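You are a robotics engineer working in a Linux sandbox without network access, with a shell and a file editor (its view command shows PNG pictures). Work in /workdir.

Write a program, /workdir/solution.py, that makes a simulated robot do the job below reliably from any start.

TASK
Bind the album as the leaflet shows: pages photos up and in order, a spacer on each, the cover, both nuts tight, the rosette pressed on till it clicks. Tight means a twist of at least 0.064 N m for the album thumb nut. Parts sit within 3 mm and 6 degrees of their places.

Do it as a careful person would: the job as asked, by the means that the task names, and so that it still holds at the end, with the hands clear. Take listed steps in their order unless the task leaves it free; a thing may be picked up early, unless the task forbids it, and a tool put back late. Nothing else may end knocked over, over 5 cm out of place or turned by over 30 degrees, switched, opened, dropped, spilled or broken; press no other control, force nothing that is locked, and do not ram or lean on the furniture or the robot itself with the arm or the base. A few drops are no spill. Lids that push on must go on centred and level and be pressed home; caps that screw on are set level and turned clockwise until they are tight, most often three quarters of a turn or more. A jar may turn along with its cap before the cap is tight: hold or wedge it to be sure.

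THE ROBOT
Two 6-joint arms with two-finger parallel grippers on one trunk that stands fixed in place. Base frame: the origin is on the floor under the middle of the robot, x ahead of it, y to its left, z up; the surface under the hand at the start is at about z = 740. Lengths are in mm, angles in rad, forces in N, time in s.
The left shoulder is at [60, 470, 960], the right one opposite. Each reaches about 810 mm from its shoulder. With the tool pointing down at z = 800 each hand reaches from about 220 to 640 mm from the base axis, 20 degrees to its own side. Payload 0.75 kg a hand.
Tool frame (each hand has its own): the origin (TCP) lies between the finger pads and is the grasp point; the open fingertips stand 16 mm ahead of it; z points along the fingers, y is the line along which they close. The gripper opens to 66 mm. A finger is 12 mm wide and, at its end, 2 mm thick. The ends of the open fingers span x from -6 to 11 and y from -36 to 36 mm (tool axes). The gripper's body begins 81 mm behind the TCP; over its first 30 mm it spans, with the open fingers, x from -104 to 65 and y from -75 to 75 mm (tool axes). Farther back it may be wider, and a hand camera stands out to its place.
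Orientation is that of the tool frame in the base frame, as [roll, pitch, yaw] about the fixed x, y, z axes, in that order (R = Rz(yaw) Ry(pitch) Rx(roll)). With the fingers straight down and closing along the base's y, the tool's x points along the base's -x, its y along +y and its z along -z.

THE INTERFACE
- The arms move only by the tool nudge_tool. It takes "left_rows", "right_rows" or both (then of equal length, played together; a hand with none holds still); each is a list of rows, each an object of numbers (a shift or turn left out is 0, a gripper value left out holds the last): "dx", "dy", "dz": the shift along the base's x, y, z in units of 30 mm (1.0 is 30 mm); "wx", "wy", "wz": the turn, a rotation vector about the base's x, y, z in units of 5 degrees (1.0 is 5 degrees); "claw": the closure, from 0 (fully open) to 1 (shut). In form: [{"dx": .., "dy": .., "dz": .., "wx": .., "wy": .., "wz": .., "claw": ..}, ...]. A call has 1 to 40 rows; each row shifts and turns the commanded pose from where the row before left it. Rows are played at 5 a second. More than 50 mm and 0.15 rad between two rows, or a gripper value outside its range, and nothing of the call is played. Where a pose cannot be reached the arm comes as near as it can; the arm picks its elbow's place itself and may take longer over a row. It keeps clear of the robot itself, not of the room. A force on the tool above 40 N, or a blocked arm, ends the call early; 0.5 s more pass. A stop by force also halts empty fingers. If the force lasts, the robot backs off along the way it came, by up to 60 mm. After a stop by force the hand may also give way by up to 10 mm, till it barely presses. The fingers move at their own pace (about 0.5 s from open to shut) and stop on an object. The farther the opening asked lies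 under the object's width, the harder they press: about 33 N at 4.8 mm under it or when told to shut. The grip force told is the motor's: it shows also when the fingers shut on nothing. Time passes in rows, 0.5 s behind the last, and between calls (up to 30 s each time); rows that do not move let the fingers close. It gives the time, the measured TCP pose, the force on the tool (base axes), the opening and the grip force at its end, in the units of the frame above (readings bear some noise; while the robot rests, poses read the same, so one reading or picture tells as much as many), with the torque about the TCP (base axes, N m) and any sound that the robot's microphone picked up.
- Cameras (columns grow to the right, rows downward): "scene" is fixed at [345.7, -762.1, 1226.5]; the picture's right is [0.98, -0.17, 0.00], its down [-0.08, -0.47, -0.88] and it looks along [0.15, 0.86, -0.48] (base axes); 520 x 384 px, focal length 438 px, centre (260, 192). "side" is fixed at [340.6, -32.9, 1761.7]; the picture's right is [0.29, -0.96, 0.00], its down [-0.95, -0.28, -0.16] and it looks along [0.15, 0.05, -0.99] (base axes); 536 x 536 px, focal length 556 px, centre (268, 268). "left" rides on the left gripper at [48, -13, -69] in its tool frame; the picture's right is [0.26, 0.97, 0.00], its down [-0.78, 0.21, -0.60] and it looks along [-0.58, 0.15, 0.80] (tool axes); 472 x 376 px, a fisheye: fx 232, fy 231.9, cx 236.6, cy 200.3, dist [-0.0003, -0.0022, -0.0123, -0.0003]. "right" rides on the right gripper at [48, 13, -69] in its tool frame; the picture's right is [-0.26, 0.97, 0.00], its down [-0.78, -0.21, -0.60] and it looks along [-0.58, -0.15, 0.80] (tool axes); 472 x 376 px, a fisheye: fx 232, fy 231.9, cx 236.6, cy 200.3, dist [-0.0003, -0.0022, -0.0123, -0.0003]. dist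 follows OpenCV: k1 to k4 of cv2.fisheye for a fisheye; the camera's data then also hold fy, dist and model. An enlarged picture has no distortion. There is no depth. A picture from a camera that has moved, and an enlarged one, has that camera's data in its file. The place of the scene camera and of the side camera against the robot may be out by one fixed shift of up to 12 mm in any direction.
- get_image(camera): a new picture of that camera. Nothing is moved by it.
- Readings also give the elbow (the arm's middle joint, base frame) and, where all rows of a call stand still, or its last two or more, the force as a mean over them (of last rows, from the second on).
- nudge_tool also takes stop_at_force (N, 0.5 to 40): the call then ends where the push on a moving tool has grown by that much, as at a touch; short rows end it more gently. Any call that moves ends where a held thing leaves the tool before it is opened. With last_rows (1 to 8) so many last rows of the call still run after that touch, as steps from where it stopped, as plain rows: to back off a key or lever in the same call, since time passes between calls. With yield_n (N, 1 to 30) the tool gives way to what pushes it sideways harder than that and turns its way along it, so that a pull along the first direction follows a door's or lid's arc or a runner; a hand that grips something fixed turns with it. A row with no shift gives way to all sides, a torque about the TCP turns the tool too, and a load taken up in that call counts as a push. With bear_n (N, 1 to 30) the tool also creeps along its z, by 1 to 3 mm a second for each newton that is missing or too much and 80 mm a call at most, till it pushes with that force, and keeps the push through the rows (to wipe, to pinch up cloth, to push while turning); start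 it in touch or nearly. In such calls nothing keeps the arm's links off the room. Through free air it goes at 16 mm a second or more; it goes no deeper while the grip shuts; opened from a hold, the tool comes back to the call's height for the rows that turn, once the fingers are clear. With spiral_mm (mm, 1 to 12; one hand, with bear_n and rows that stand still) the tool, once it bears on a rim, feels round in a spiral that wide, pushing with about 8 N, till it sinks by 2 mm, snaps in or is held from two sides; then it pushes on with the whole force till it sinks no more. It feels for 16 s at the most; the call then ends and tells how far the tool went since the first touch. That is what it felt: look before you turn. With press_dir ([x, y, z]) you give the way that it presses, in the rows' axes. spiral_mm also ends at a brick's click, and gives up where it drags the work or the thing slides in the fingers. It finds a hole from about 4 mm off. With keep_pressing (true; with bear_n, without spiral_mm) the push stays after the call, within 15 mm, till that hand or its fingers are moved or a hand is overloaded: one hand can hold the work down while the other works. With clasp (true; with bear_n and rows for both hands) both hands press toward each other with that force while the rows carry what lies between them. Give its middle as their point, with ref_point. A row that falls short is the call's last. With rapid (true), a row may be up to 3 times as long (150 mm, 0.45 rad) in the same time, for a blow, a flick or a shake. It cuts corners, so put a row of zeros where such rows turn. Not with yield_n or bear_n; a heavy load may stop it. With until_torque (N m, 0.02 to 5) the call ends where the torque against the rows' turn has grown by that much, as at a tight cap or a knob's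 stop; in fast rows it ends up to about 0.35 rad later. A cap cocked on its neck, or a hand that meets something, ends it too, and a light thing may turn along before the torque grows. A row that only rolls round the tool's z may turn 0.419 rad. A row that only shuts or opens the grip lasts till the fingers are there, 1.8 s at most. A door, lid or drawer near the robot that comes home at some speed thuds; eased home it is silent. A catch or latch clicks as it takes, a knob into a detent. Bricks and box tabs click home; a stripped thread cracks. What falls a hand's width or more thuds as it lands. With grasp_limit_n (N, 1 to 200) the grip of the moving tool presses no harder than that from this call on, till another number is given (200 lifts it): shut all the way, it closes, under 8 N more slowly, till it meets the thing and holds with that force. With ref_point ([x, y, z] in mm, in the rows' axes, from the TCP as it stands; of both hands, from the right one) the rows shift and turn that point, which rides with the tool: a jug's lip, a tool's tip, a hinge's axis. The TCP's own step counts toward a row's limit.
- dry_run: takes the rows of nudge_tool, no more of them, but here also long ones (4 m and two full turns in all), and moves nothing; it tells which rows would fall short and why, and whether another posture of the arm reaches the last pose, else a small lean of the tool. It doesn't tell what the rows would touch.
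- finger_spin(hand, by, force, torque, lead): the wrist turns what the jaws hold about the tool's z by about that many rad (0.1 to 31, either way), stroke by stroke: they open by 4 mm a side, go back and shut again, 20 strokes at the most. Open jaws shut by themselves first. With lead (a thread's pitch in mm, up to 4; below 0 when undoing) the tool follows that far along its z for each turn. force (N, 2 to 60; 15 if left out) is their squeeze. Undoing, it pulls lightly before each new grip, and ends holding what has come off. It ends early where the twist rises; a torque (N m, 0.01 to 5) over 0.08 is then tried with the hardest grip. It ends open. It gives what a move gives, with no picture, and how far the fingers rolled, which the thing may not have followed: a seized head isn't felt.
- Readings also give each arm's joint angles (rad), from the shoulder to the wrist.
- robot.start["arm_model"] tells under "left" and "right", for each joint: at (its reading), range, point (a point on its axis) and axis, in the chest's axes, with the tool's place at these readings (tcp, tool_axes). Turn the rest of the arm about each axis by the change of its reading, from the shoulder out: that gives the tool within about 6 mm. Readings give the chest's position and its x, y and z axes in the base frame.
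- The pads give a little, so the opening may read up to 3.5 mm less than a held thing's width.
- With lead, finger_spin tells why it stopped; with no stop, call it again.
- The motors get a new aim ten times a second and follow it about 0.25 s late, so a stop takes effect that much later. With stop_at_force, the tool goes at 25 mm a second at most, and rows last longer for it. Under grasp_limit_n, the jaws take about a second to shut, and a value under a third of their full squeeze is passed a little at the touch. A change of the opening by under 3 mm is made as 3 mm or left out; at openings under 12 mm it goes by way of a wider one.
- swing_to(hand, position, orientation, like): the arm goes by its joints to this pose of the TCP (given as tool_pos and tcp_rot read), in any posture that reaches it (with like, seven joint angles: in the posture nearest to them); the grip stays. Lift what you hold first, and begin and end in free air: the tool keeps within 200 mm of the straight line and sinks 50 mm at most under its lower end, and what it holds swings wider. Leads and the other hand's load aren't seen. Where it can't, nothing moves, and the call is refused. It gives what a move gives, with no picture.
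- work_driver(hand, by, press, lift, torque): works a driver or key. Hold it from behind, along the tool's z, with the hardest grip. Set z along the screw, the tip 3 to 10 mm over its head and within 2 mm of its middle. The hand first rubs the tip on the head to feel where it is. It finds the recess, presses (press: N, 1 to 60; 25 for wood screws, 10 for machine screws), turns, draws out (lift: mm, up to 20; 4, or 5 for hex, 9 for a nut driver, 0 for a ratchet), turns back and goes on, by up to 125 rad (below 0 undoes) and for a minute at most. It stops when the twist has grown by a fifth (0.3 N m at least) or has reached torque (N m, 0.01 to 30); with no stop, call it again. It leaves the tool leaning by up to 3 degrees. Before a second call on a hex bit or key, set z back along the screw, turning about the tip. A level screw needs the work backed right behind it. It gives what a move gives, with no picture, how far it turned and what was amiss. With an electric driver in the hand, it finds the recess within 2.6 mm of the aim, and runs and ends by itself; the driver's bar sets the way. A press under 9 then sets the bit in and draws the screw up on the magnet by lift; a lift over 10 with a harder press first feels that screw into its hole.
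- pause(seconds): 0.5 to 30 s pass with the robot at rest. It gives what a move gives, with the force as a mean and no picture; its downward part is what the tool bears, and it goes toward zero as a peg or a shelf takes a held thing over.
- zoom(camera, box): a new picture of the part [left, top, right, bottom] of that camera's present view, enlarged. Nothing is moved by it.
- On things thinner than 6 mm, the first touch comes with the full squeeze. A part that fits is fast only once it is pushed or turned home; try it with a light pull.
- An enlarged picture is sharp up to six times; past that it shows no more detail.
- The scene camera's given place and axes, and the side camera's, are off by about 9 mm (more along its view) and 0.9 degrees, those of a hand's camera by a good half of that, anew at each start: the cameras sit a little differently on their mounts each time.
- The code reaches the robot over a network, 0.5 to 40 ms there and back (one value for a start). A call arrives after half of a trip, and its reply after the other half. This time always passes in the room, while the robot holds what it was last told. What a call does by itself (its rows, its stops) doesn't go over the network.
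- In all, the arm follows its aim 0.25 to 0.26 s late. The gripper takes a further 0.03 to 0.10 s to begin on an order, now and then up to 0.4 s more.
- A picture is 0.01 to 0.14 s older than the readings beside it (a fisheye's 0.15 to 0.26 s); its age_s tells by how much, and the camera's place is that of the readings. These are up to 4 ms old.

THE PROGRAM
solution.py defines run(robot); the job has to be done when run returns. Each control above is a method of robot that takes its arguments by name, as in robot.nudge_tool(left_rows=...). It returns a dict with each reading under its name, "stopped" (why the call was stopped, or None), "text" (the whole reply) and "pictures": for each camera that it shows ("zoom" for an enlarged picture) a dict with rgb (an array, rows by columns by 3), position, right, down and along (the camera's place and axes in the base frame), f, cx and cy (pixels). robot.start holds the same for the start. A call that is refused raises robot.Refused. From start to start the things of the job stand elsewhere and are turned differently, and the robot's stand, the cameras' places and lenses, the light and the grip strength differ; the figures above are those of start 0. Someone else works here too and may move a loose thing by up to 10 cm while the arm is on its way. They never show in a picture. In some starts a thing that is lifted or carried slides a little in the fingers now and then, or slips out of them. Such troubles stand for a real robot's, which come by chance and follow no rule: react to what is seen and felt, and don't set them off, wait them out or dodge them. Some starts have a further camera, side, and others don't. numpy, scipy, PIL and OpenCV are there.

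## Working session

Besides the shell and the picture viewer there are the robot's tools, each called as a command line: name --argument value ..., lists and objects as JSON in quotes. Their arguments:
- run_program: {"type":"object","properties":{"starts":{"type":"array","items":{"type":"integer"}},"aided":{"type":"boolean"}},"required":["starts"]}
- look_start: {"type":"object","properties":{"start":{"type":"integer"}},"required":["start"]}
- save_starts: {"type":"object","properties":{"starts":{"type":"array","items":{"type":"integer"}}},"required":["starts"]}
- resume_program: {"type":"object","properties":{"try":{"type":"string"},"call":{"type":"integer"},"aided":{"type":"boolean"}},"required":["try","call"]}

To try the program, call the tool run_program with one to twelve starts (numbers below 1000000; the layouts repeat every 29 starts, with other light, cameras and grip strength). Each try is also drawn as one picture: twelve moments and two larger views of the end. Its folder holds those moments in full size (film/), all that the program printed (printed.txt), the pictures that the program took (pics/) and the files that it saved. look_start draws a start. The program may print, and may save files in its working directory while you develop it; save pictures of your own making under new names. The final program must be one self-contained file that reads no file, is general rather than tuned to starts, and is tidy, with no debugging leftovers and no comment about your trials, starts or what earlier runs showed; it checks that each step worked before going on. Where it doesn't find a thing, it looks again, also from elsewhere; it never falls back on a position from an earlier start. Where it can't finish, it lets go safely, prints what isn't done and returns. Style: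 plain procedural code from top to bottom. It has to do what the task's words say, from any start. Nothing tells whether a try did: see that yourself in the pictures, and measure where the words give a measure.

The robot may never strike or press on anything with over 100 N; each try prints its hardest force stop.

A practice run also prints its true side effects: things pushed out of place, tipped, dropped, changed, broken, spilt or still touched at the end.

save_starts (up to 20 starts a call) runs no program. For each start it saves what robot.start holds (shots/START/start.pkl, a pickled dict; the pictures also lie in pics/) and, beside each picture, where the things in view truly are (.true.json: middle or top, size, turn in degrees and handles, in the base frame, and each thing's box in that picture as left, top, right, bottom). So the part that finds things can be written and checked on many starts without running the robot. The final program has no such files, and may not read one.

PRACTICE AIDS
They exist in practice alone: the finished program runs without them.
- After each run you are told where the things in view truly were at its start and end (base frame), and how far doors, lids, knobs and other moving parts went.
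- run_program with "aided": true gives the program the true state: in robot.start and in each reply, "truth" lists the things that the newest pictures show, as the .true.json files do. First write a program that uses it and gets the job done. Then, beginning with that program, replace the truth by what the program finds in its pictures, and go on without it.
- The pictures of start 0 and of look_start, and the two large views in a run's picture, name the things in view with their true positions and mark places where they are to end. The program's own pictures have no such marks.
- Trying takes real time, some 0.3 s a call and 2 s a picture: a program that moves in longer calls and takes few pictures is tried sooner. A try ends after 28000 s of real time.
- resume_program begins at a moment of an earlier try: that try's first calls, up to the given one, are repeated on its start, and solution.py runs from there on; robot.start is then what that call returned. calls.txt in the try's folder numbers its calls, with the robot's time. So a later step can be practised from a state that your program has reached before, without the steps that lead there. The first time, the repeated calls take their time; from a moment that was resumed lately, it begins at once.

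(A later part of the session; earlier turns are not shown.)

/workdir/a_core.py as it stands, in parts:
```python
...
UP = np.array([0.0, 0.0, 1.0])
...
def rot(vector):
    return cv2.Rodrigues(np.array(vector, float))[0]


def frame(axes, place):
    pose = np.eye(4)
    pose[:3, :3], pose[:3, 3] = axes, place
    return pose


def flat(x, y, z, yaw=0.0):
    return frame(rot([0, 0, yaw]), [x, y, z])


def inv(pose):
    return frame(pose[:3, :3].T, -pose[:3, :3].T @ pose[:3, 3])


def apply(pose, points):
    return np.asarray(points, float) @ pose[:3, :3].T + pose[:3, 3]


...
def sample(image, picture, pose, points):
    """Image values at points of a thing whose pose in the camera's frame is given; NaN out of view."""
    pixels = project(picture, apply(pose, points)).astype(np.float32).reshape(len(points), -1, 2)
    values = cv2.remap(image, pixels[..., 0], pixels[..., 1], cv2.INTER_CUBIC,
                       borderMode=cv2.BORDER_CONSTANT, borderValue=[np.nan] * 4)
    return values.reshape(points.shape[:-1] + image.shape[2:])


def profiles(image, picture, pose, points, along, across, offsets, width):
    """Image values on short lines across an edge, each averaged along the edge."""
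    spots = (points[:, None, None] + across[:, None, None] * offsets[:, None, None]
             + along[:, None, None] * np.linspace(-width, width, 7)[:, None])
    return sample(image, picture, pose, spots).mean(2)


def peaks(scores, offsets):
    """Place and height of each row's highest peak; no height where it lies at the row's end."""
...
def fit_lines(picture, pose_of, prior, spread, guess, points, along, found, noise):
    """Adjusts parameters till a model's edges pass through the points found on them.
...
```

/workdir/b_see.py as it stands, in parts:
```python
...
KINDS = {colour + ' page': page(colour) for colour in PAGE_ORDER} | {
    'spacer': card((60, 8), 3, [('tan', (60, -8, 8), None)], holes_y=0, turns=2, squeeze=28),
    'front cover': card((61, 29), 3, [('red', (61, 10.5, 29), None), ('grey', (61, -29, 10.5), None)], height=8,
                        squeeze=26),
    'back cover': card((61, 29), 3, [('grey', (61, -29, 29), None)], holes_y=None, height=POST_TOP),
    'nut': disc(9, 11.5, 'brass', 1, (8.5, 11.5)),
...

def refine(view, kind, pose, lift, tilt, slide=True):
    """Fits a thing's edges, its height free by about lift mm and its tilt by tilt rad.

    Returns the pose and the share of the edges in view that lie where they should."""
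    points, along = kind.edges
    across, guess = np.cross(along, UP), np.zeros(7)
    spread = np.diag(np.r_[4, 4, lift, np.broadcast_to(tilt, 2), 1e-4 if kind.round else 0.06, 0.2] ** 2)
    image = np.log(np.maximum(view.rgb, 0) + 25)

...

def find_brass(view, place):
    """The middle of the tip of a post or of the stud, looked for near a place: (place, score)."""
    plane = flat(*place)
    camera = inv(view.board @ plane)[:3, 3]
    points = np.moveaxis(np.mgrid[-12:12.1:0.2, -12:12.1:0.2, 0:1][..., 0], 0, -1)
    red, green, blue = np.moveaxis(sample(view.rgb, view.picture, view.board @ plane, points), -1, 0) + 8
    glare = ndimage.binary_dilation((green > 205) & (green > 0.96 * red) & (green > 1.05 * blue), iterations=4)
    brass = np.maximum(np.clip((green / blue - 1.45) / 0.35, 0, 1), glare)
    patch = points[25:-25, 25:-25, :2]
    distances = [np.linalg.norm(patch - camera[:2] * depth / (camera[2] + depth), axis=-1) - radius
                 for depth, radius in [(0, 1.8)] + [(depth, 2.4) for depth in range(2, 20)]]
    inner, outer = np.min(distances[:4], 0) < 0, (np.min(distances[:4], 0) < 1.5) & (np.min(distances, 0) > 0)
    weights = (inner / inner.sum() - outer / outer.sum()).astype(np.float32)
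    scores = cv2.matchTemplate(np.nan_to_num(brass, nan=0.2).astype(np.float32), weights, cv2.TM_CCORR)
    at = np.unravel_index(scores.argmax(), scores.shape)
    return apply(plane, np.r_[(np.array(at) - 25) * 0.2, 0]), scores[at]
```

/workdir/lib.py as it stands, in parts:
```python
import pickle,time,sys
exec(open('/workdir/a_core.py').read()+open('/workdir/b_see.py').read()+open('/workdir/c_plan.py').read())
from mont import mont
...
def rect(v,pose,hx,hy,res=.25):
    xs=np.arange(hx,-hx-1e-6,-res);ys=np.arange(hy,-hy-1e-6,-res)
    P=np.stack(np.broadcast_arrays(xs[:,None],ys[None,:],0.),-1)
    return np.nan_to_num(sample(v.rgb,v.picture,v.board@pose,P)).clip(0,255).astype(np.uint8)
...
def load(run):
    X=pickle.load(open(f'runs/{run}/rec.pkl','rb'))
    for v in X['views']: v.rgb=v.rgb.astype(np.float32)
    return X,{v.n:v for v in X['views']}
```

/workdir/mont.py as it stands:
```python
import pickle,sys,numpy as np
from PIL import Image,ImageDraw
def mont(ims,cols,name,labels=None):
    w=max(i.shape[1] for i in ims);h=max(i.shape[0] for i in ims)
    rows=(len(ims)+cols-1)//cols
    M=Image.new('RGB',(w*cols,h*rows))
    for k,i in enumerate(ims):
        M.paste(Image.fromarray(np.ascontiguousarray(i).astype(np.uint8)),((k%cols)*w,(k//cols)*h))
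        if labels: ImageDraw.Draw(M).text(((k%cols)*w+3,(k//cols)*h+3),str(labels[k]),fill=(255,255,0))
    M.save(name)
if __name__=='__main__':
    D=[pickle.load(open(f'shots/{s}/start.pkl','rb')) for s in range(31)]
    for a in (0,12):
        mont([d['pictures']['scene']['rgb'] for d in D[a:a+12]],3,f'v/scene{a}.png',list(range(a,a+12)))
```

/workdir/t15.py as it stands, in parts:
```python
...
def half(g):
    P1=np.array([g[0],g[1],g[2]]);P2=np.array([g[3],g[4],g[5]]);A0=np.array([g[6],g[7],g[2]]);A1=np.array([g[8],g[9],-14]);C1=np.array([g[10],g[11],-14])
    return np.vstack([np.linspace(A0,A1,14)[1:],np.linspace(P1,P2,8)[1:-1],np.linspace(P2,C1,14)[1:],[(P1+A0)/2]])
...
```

View /workdir/v/a.png

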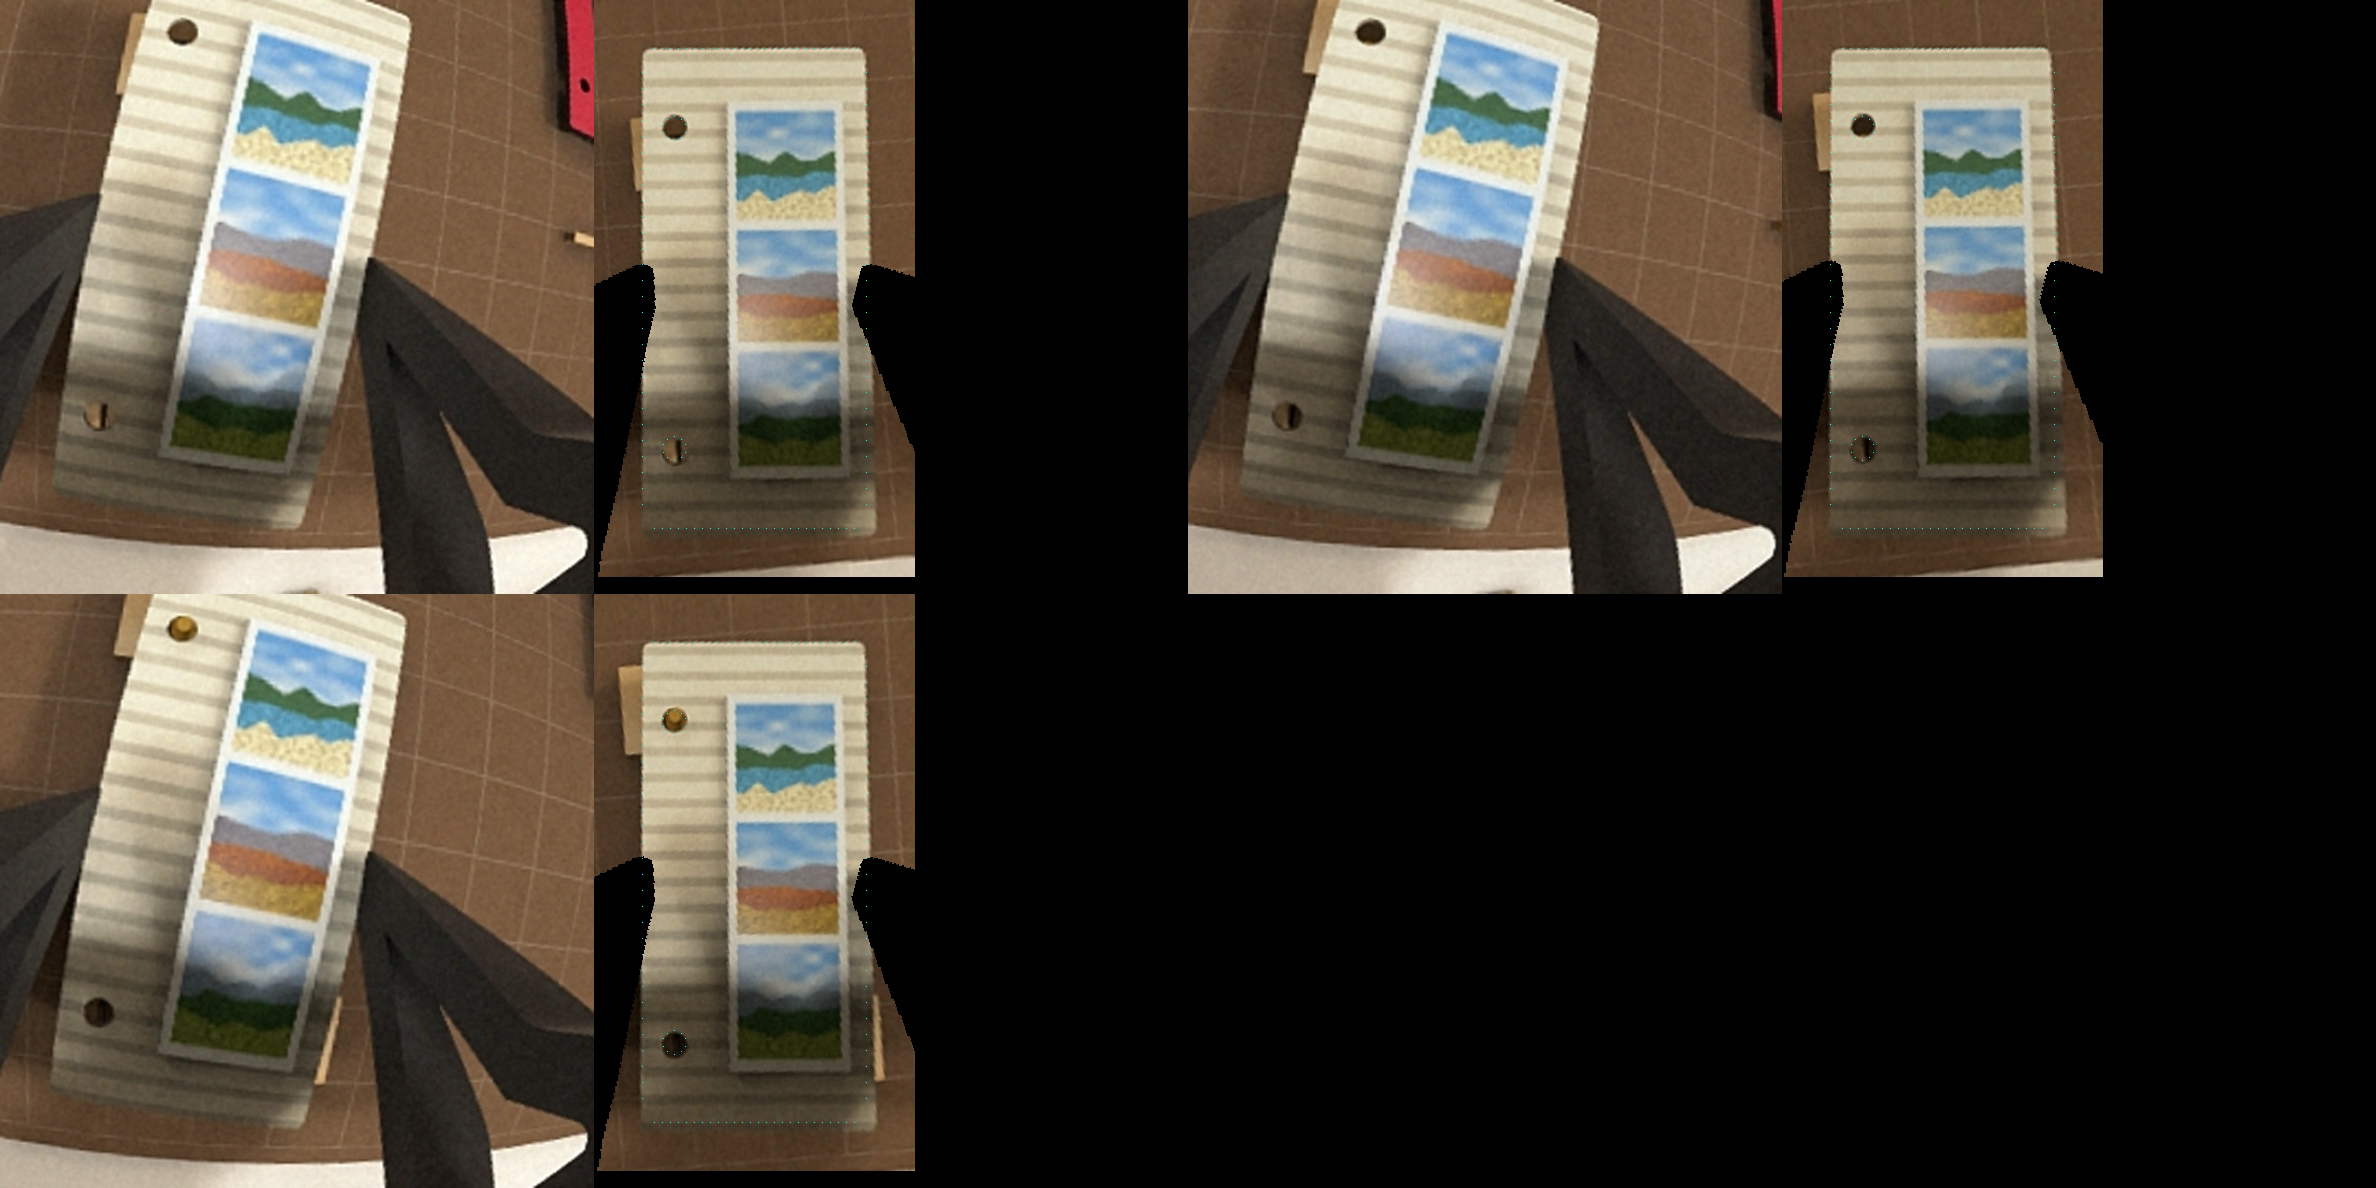

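```bash
cd /workdir; cat > t36.py <<'E'
from lib import *
ims=[]
seen=set()
for run in ('021_start5','032_start27','032_start6'):
    X=pickle.load(open(f'runs/{run}/rec.pkl','rb'))
    print(run,X.keys())
    for v in X.get('views',[]):
        for name,p0,a,(p,q) in v.fits:
            if 'page' in name and a==(3,0.04) and q>0.93 and (run,name) not in seen:
                seen.add((run,name)); v.rgb=v.rgb.astype(np.float32)
                I=rect(v,p@flat(0,0,5),64,32,.2)
                for x in (46,-46,44,-44): I[int((64-x)/.2),::4]=(0,255,255)
                for y in (7,5,-21.5,-19.5): I[::4,int((32-y)/.2)]=(0,255,255)
                ims.append(I)
mont(ims,6,'v/a.png')
E
python3 t36.py
```

```text
021_start5 dict_keys(['start', 'rec', 'views'])
032_start27 dict_keys(['start', 'rec', 'views'])
032_start6 dict_keys(['start', 'rec', 'views'])
```

View /workdir/v/a.png

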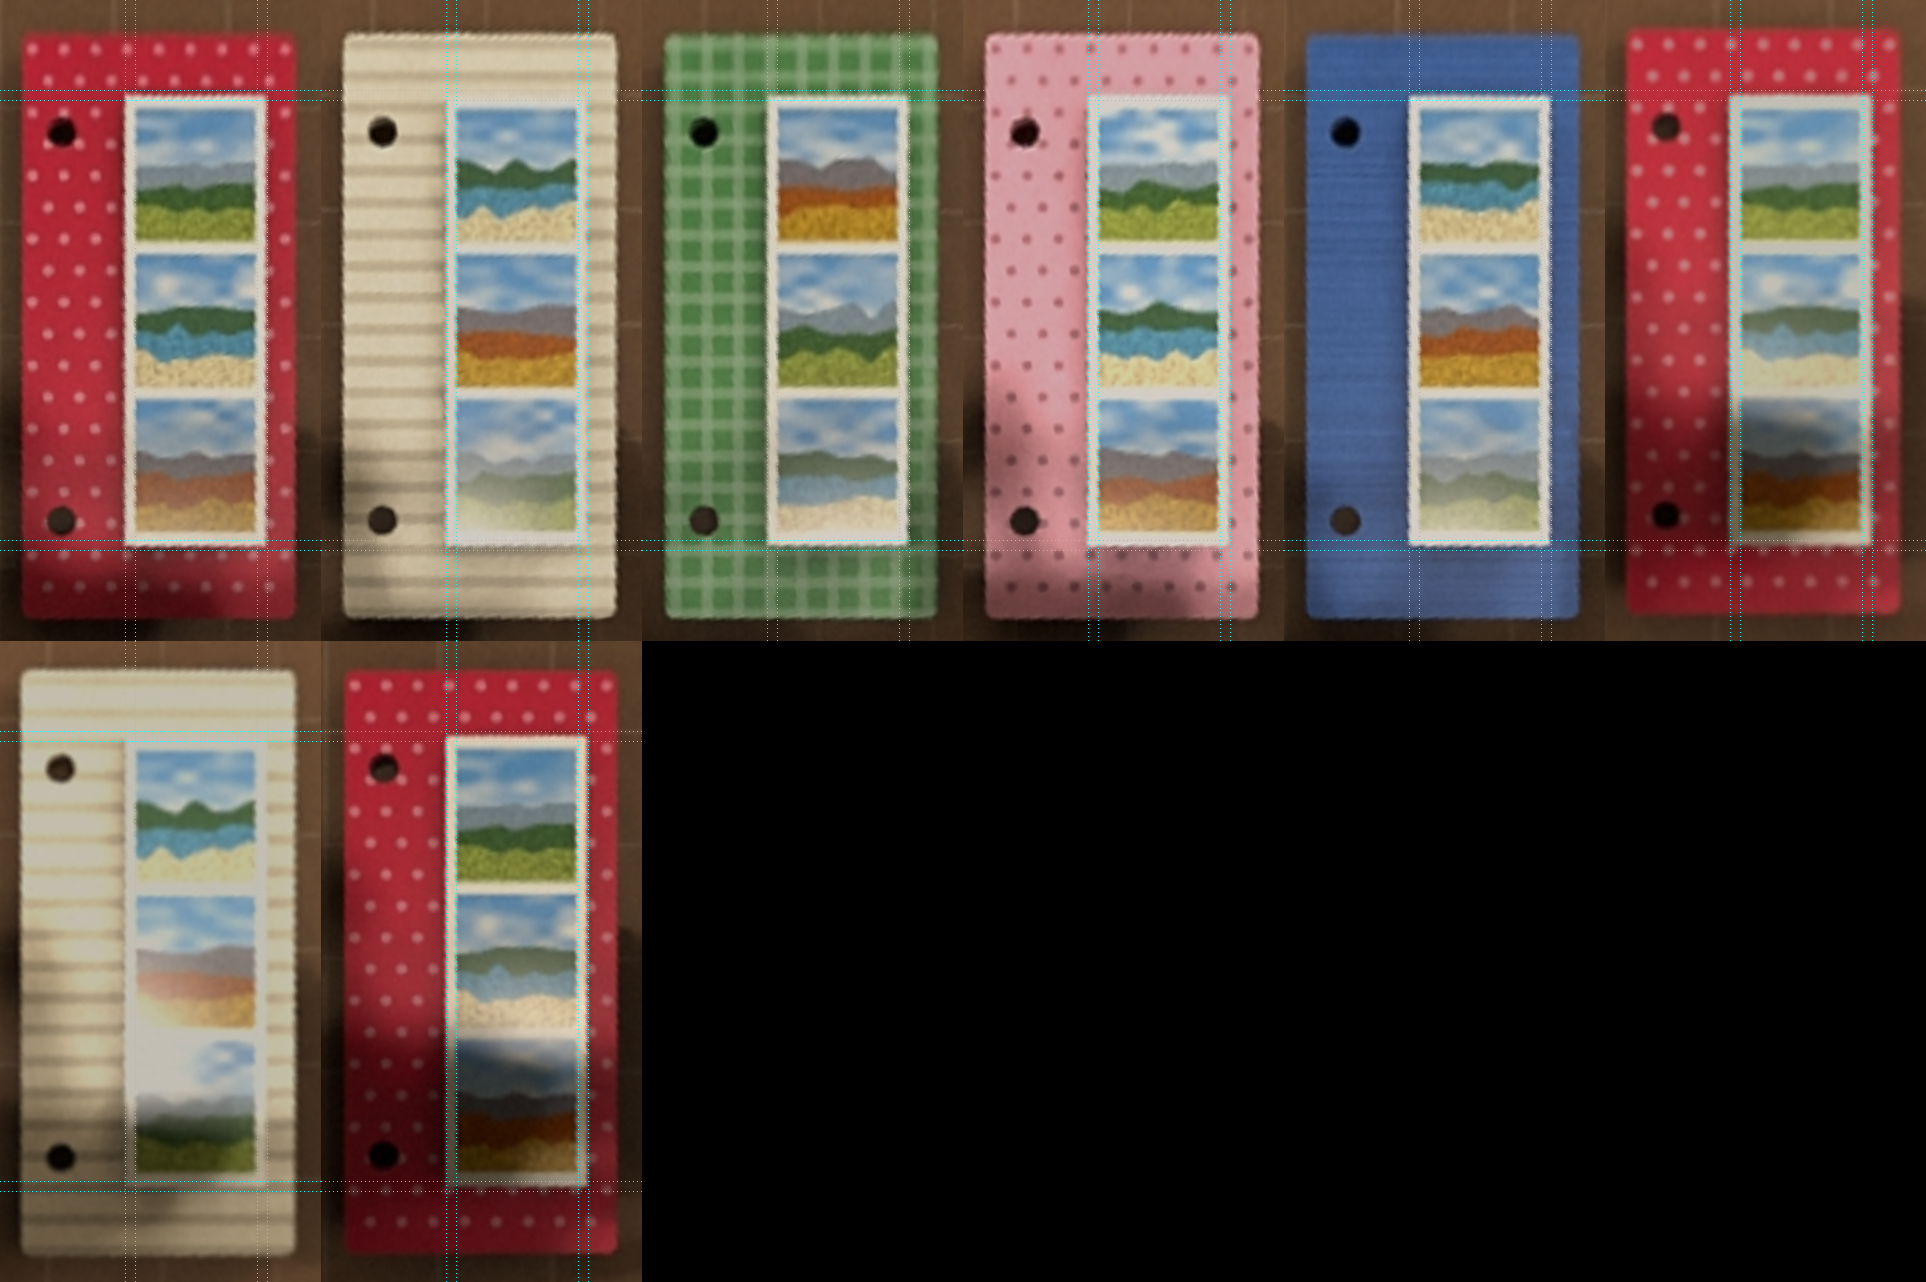

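```bash
cd /workdir; cat > t37.py <<'E'
from lib import *
import os
if not os.path.exists('holds.pkl'):
    out=[]
    for run in ('032_start8','032_start6','032_start16','032_start27'):
        X=pickle.load(open(f'runs/{run}/rec.pkl','rb'))
        for v in X['views']:
            if len(v.fits)==7 and v.fits[0][2]==(1,(0.015,0.06)):
                name=v.fits[0][0]
                T=[t for t in X['rec'][v.n-1][2].get('truth',[]) if t['centre'][2]>765 and name.split()[0] in t['name']]
                if not T: continue
                t=max(T,key=lambda t:t['centre'][2])
                h=5 if 'page' in name else 3
                out.append((run,v,name,v.fits[0][1],(t['foot_top_z'][1]-t['foot_top_z'][0]-h)/120,t))
    pickle.dump(out,open('holds.pkl','wb'))
H=pickle.load(open('holds.pkl','rb'))
print(len(H))
for run,v,name,prior,tilt,t in H:
    p,q=max([f[3] for f in v.fits],key=lambda f:f[1]+0.04*(f is v.fits[0][3]))
    k=KINDS[name]; c=apply(p,np.array([[x,y,0] for x in (-60,60) for y in (-k.half[1],k.half[1])]))
    e=np.ptp(c[:,2])/120-tilt
    if abs(e)>0.02 or q<0.8: print(run,v.n,name,round(q,2),round(tilt,3),round(e,3),round(p[2,3]+746+(2.5 if 'page' in name else 1.5)-np.mean(t['foot_top_z']),1))
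E
python3 t37.py | tail -70
```

```text
303
032_start8 97 cream page 0.87 0.0 0.033 -1.3
032_start8 99 cream page 0.86 0.042 -0.037 -1.3
032_start8 101 cream page 0.87 0.075 -0.05 -1.9
032_start8 129 spacer 0.89 0.0 0.036 -0.7
032_start8 139 spacer 0.84 0.217 -0.185 0.7
032_start6 85 spacer 0.83 0.0 0.022 -0.0
032_start6 89 spacer 0.77 0.0 0.026 -0.7
032_start16 118 spacer 0.97 0.167 0.021 2.6
032_start16 134 spacer 0.81 0.058 -0.046 -2.1
032_start16 190 spacer 0.9 0.133 -0.049 3.7
032_start16 434 cream page 0.78 0.05 0.055 -0.6
032_start16 436 cream page 0.77 0.033 0.069 -0.7
032_start16 438 cream page 0.78 0.067 -0.06 -0.5
032_start16 440 cream page 0.92 0.058 -0.024 0.4
032_start16 472 cream page 0.76 0.108 0.079 -1.2
032_start16 474 cream page 0.79 0.125 0.08 -0.0
032_start16 476 cream page 0.75 0.092 -0.082 0.8
032_start16 478 cream page 0.75 0.075 -0.058 -0.8
```

```bash
cd /workdir; cat > t38.py <<'E'
from lib import *
H=pickle.load(open('holds.pkl','rb'))
W=float(sys.argv[1]); CL=float(sys.argv[2]); mode=sys.argv[3]
def contrast(view):
    image = np.log(np.maximum(view.rgb, 0) + 25)
    return W*image - (W-1)*image.mean(2,keepdims=True)
def strength(image,view,kind,poses):
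    points, along = kind.edges
    across=np.cross(along,UP)
    spots=points[:,None,None]+across[:,None,None]*np.array([-1.,1])[:,None,None]+along[:,None,None]*np.array([-.7,.7])[:,None]
    cam=np.array([apply(view.board@p,spots.reshape(-1,3)) for p in poses])
    val=sample(image,view.picture,np.eye(4),cam).reshape(len(poses),len(points),2,2,3).mean(3)
    s=np.linalg.norm(val[:,:,1]-val[:,:,0],axis=-1)
    return np.nanmean(np.minimum(s,CL),1)
def refine2(view, kind, pose, lift, tilt,image,reaches):
    points, along = kind.edges
    across, guess = np.cross(along, UP), np.zeros(7)
    spread = np.diag(np.r_[4, 4, lift, np.broadcast_to(tilt, 2), 1e-4 if kind.round else 0.06, 0.2] ** 2)
    def pose_of(p):
        return view.board @ pose @ frame(rot(p[3:6]) * np.r_[1 + p[6] / kind.half, 1], p[:3])
    for reach in reaches:
        offsets = np.arange(-reach, reach + 0.01, 0.2)
        values = profiles(image, view.picture, pose_of(guess), points, along, across, offsets, 0.8)
        seen = np.isfinite(values).all((1, 2))
        slope = np.linalg.norm(ndimage.gaussian_filter1d(values, 1.5, axis=1, order=1, mode='nearest'), axis=-1)
        offset, height = peaks(slope * np.exp(-0.3 * (offsets / reach) ** 2), offsets)
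        ok = seen & (height > 0.015)
        if ok.sum() < 10:
            return pose, 0
        guess, _, miss = fit_lines(view.picture, pose_of, np.zeros(7), spread, guess, points[ok], along[ok],
                                   (points + across * offset[:, None])[ok], 0.5)
    return pose @ frame(rot(guess[3:6]), guess[:3]), (abs(miss) < kind.slack).sum() / seen.sum()
E_=[];Q=[];t0=time.time()
hard={97,99,101,129,139,85,89,118,134,190,434,436,438,440,472,474,476,478}
for i,(run,v,name,prior,tilt,t) in enumerate(H):
    if v.n not in hard and i%4: continue
    v.rgb=v.rgb.astype(np.float32)
    k=KINDS[name]; image=contrast(v); held=inv(v.tip)@prior
    fits=[]
    for pv in (0,-.08,.08,-.16,.16,-.24,.24):
        base=v.tip@frame(rot([0,pv,0]),0)@held
        poses=[base@flat(x,0,0) for x in np.arange(-12,12.1,1)]
        s=strength(image,v,k,poses)
        fits.append(refine2(v,k,poses[s.argmax()],1,(0.015,0.06),image,(4,2.5,1.5,1.2)))
    S=strength(image,v,k,[f[0] for f in fits])
    if mode=='q': j=np.argmax([f[1] for f in fits]+0.04*np.eye(7)[0])
    elif mode=='s': j=np.argmax(S)
    else: j=np.argmax(S*[f[1] for f in fits])
    p,q=fits[j]
    c=apply(p,np.array([[x,y,0] for x in (-60,60) for y in (-k.half[1],k.half[1])]))
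    e=np.ptp(c[:,2])/120-tilt;E_.append(e);Q.append(q)
    if abs(e)>0.02 or q<0.75: print(run,v.n,name,round(q,2),round(tilt,3),round(e,3),round(p[2,3]+746+(2.5 if 'page' in name else 1.5)-np.mean(t['foot_top_z']),1))
print(sys.argv,len(E_),np.std(E_),np.percentile(Q,[5,50]),(time.time()-t0)/len(E_))
E
(python3 t38.py 2.5 0.4 sq > /tmp/o1 &  python3 t38.py 1 0.4 sq > /tmp/o2; wait); cat /tmp/o1 /tmp/o2
```

```text
032_start16 118 spacer 0.96 0.167 0.021 2.5
032_start16 472 cream page 0.81 0.108 0.063 -0.6
032_start16 478 cream page 0.81 0.075 -0.054 -0.7
032_start27 85 spacer 1.0 0.0 0.022 0.8
032_start27 87 spacer 1.0 0.0 0.035 0.8
['t38.py', '2.5', '0.4', 'sq'] 92 0.011267952009240996 [0.85 0.98] 0.1940566456836203
032_start8 97 cream page 0.88 0.0 0.038 -1.3
032_start8 99 cream page 0.86 0.042 -0.037 -1.3
032_start8 101 cream page 0.83 0.075 -0.03 -2.0
032_start8 129 spacer 0.81 0.0 0.04 0.3
032_start8 135 spacer 0.87 0.067 0.024 0.0
032_start6 85 spacer 0.87 0.0 0.042 -0.2
032_start6 89 spacer 0.77 0.0 0.032 -0.4
032_start16 118 spacer 0.97 0.167 0.021 2.6
032_start16 436 cream page 0.74 0.033 -0.001 1.1
032_start16 438 cream page 0.74 0.067 0.0 0.4
032_start16 440 cream page 0.92 0.058 -0.024 0.4
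032_start16 472 cream page 0.81 0.108 0.063 -0.6
032_start16 478 cream page 0.78 0.075 -0.056 -0.8
032_start27 85 spacer 1.0 0.0 0.028 -0.1
032_start27 95 spacer 0.95 0.008 0.023 0.7
032_start27 130 cream page 0.77 0.008 0.064 -1.8
032_start27 134 cream page 0.76 0.008 0.067 -2.5
032_start27 190 cream page 0.78 0.0 0.08 -2.6
032_start27 287 cream page 0.78 0.0 0.078 -2.3
032_start27 399 cream page 0.82 0.0 0.079 -1.4
032_start27 407 cream page 0.83 0.008 0.064 -1.5
['t38.py', '1', '0.4', 'sq'] 92 0.022829099953737518 [0.78 0.96] 0.19499633104904837
```

```bash
cd /workdir; cat >> t38.py <<'E'
E
sed -i 's/^    if abs(e)>0.02 or q<0.75: print/    if abs(e)>0.03: IM+=[draw(v,k,p,.3),np.clip((rect(SimpleNamespace(rgb=image*60-120,picture=v.picture,board=v.board),p@flat(0,0,2),72,40,.3)),0,255)]\n&/; s/^E_=\[\];/IM=[];E_=[];/' t38.py; echo "mont(IM,8,'v/a%s.png'%sys.argv[1])" >> t38.py; (python3 t38.py 4 0.6 sq > /tmp/o1 &  python3 t38.py 2.5 0.3 s > /tmp/o2; wait); cat /tmp/o1 /tmp/o2
```

```text
032_start16 438 cream page 0.72 0.067 0.029 -2.2
032_start16 478 cream page 0.87 0.075 -0.049 -0.7
032_start27 399 cream page 1.0 0.0 0.02 0.3
['t38.py', '4', '0.6', 'sq'] 92 0.008944249013253802 [0.91 0.98] 0.18673027857490207
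032_start16 472 cream page 0.75 0.108 -0.011 1.3
032_start16 478 cream page 0.81 0.075 -0.054 -0.7
032_start27 85 spacer 1.0 0.0 0.022 0.8
032_start27 87 spacer 1.0 0.0 0.035 0.8
032_start27 95 spacer 0.79 0.008 0.054 0.7
['t38.py', '2.5', '0.3', 's'] 92 0.010507196356769116 [0.81 0.97] 0.19087730542473172
```

View /workdir/v/a2.5.png

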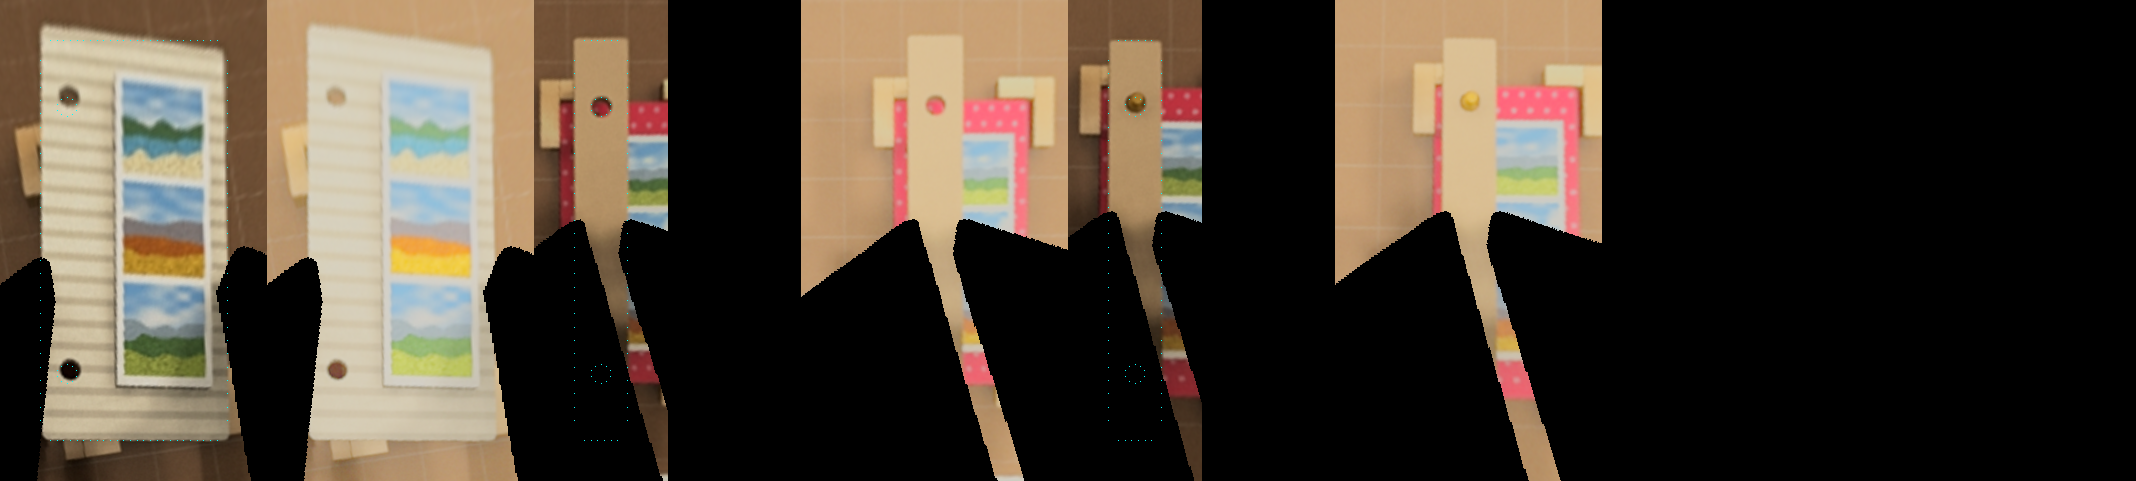

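```bash
cd /workdir; cp d_work.py d_work_v3.py; cp b_see.py b_see_v3.py; python3 - <<'E'
s=open('b_see.py').read()
a=s.index('def refine(');b=s.index('def find_brass')
s=s[:a]+'''def contrast(view, kind):
    """The image that edges are looked for in. For flat parts hue counts most, as prints and shadows change little of it."""
    image = np.log(np.maximum(view.rgb, 0) + 25)
    return image if kind.round else 4 * image - 3 * image.mean(2, keepdims=True)


def edge_strength(view, image, kind, poses):
    """The mean contrast across a thing's edges, for each of some poses."""
    points, along = kind.edges
    spots = np.array([points + np.cross(along, UP) * side + along * step for side in (-1, 1) for step in (-0.7, 0.7)])
    values = sample(image, view.picture, view.board, np.array([apply(pose, spots) for pose in poses]))
    strength = np.minimum(np.linalg.norm(values[:, 2:].mean(1) - values[:, :2].mean(1), axis=-1), 0.6)
    return np.nansum(strength, 1) / (np.isfinite(strength).sum(1) + 1)


def fit_edges(view, image, kind, pose, lift, tilt):
    """Fits a thing's edges, its height free by about lift mm and its tilt by tilt rad.

    Returns the pose and the share of the edges in view that lie where they should."""
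    points, along = kind.edges
    across, guess = np.cross(along, UP), np.zeros(7)
    spread = np.diag(np.r_[4, 4, lift, np.broadcast_to(tilt, 2), 1e-4 if kind.round else 0.06, 0.2] ** 2)

    def pose_of(p):
        return view.board @ pose @ frame(rot(p[3:6]) * np.r_[1 + p[6] / kind.half, 1], p[:3])

    for reach in (4, 2.5, 1.5, 1.2):
        offsets = np.arange(-reach, reach + 0.01, 0.2)
        values = profiles(image, view.picture, pose_of(guess), points, along, across, offsets, 0.8)
        seen = np.isfinite(values).all((1, 2))
        slope = np.linalg.norm(ndimage.gaussian_filter1d(values, 1.5, axis=1, order=1, mode='nearest'), axis=-1)
        offset, height = peaks(slope * np.exp(-0.3 * (offsets / reach) ** 2), offsets)
        ok = seen & (height > (0.015 if kind.round else 0.02))
        if ok.sum() < 10:
            return pose, 0
        guess, _, miss = fit_lines(view.picture, pose_of, np.zeros(7), spread, guess, points[ok], along[ok],
                                   (points + across * offset[:, None])[ok], 0.5)
    return pose @ frame(rot(guess[3:6]), guess[:3]), (abs(miss) < kind.slack).sum() / seen.sum()


def refine(view, kind, guesses, lift, tilt, slide=12):
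    """The best fit of a thing's edges from some guesses; a flat part may be off lengthwise by slide mm."""
    image, fits = contrast(view, kind), []
    for guess in guesses:
        if not kind.round:
            slid = [guess @ flat(x, 0, 0) for x in range(-slide, slide + 1)]
            guess = slid[edge_strength(view, image, kind, slid).argmax()]
        fits.append(fit_edges(view, image, kind, guess, lift, tilt))
    poses, qualities = zip(*fits)
    return fits[(edge_strength(view, image, kind, poses) * qualities).argmax()]


'''+s[b:]
open('b_see.py','w').write(s)
E
cat > t39.py <<'E'
from lib import *
H=pickle.load(open('holds.pkl','rb'))
sig=float(sys.argv[1])
R={}
t0=time.time()
for i,(run,v,name,prior,tilt,t) in enumerate(H):
    if name!='spacer' and i%5: continue
    v.rgb=v.rgb.astype(np.float32)
    k=KINDS[name]; held=inv(v.tip)@prior
    p,q=refine(v,k,[v.tip@frame(rot([0,pv,0]),0)@held for pv in (0,-.08,.08,-.16,.16,-.24,.24)],1,(0.015,sig))
    c=apply(p,np.array([[x,y,0] for x in (-60,60) for y in (-k.half[1],k.half[1])]))
    e=np.ptp(c[:,2])/120-tilt
    R.setdefault(name,[]).append((e,q,tilt))
    if abs(e)>0.025 or q<0.8: print(run,v.n,name,round(q,2),round(tilt,3),round(e,3))
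for n,r in R.items():
    r=np.array(r);print(n,len(r),r[:,0].std().round(4),r[r[:,2]<.01,0].mean().round(4),np.percentile(r[:,1],[0,5,50]))
E
(python3 t39.py 0.06 > /tmp/o1 &  python3 t39.py 0.025 > /tmp/o2; wait); cat /tmp/o1 /tmp/o2
```

```text
032_start27 57 red page 0.91 0.008 0.03
red page 3 0.0169 0.014 [0.91 0.92 0.97]
spacer 66 0.0078 0.0045 [0.84 0.87 0.97]
cream page 44 0.0045 0.0003 [0.93 0.95 0.98]
032_start8 129 spacer 0.87 0.0 0.026
red page 3 0.0035 -0.0011 [0.91 0.92 0.96]
spacer 66 0.0074 0.0046 [0.85 0.87 0.96]
cream page 44 0.0041 -0.0001 [0.93 0.95 0.98]
```

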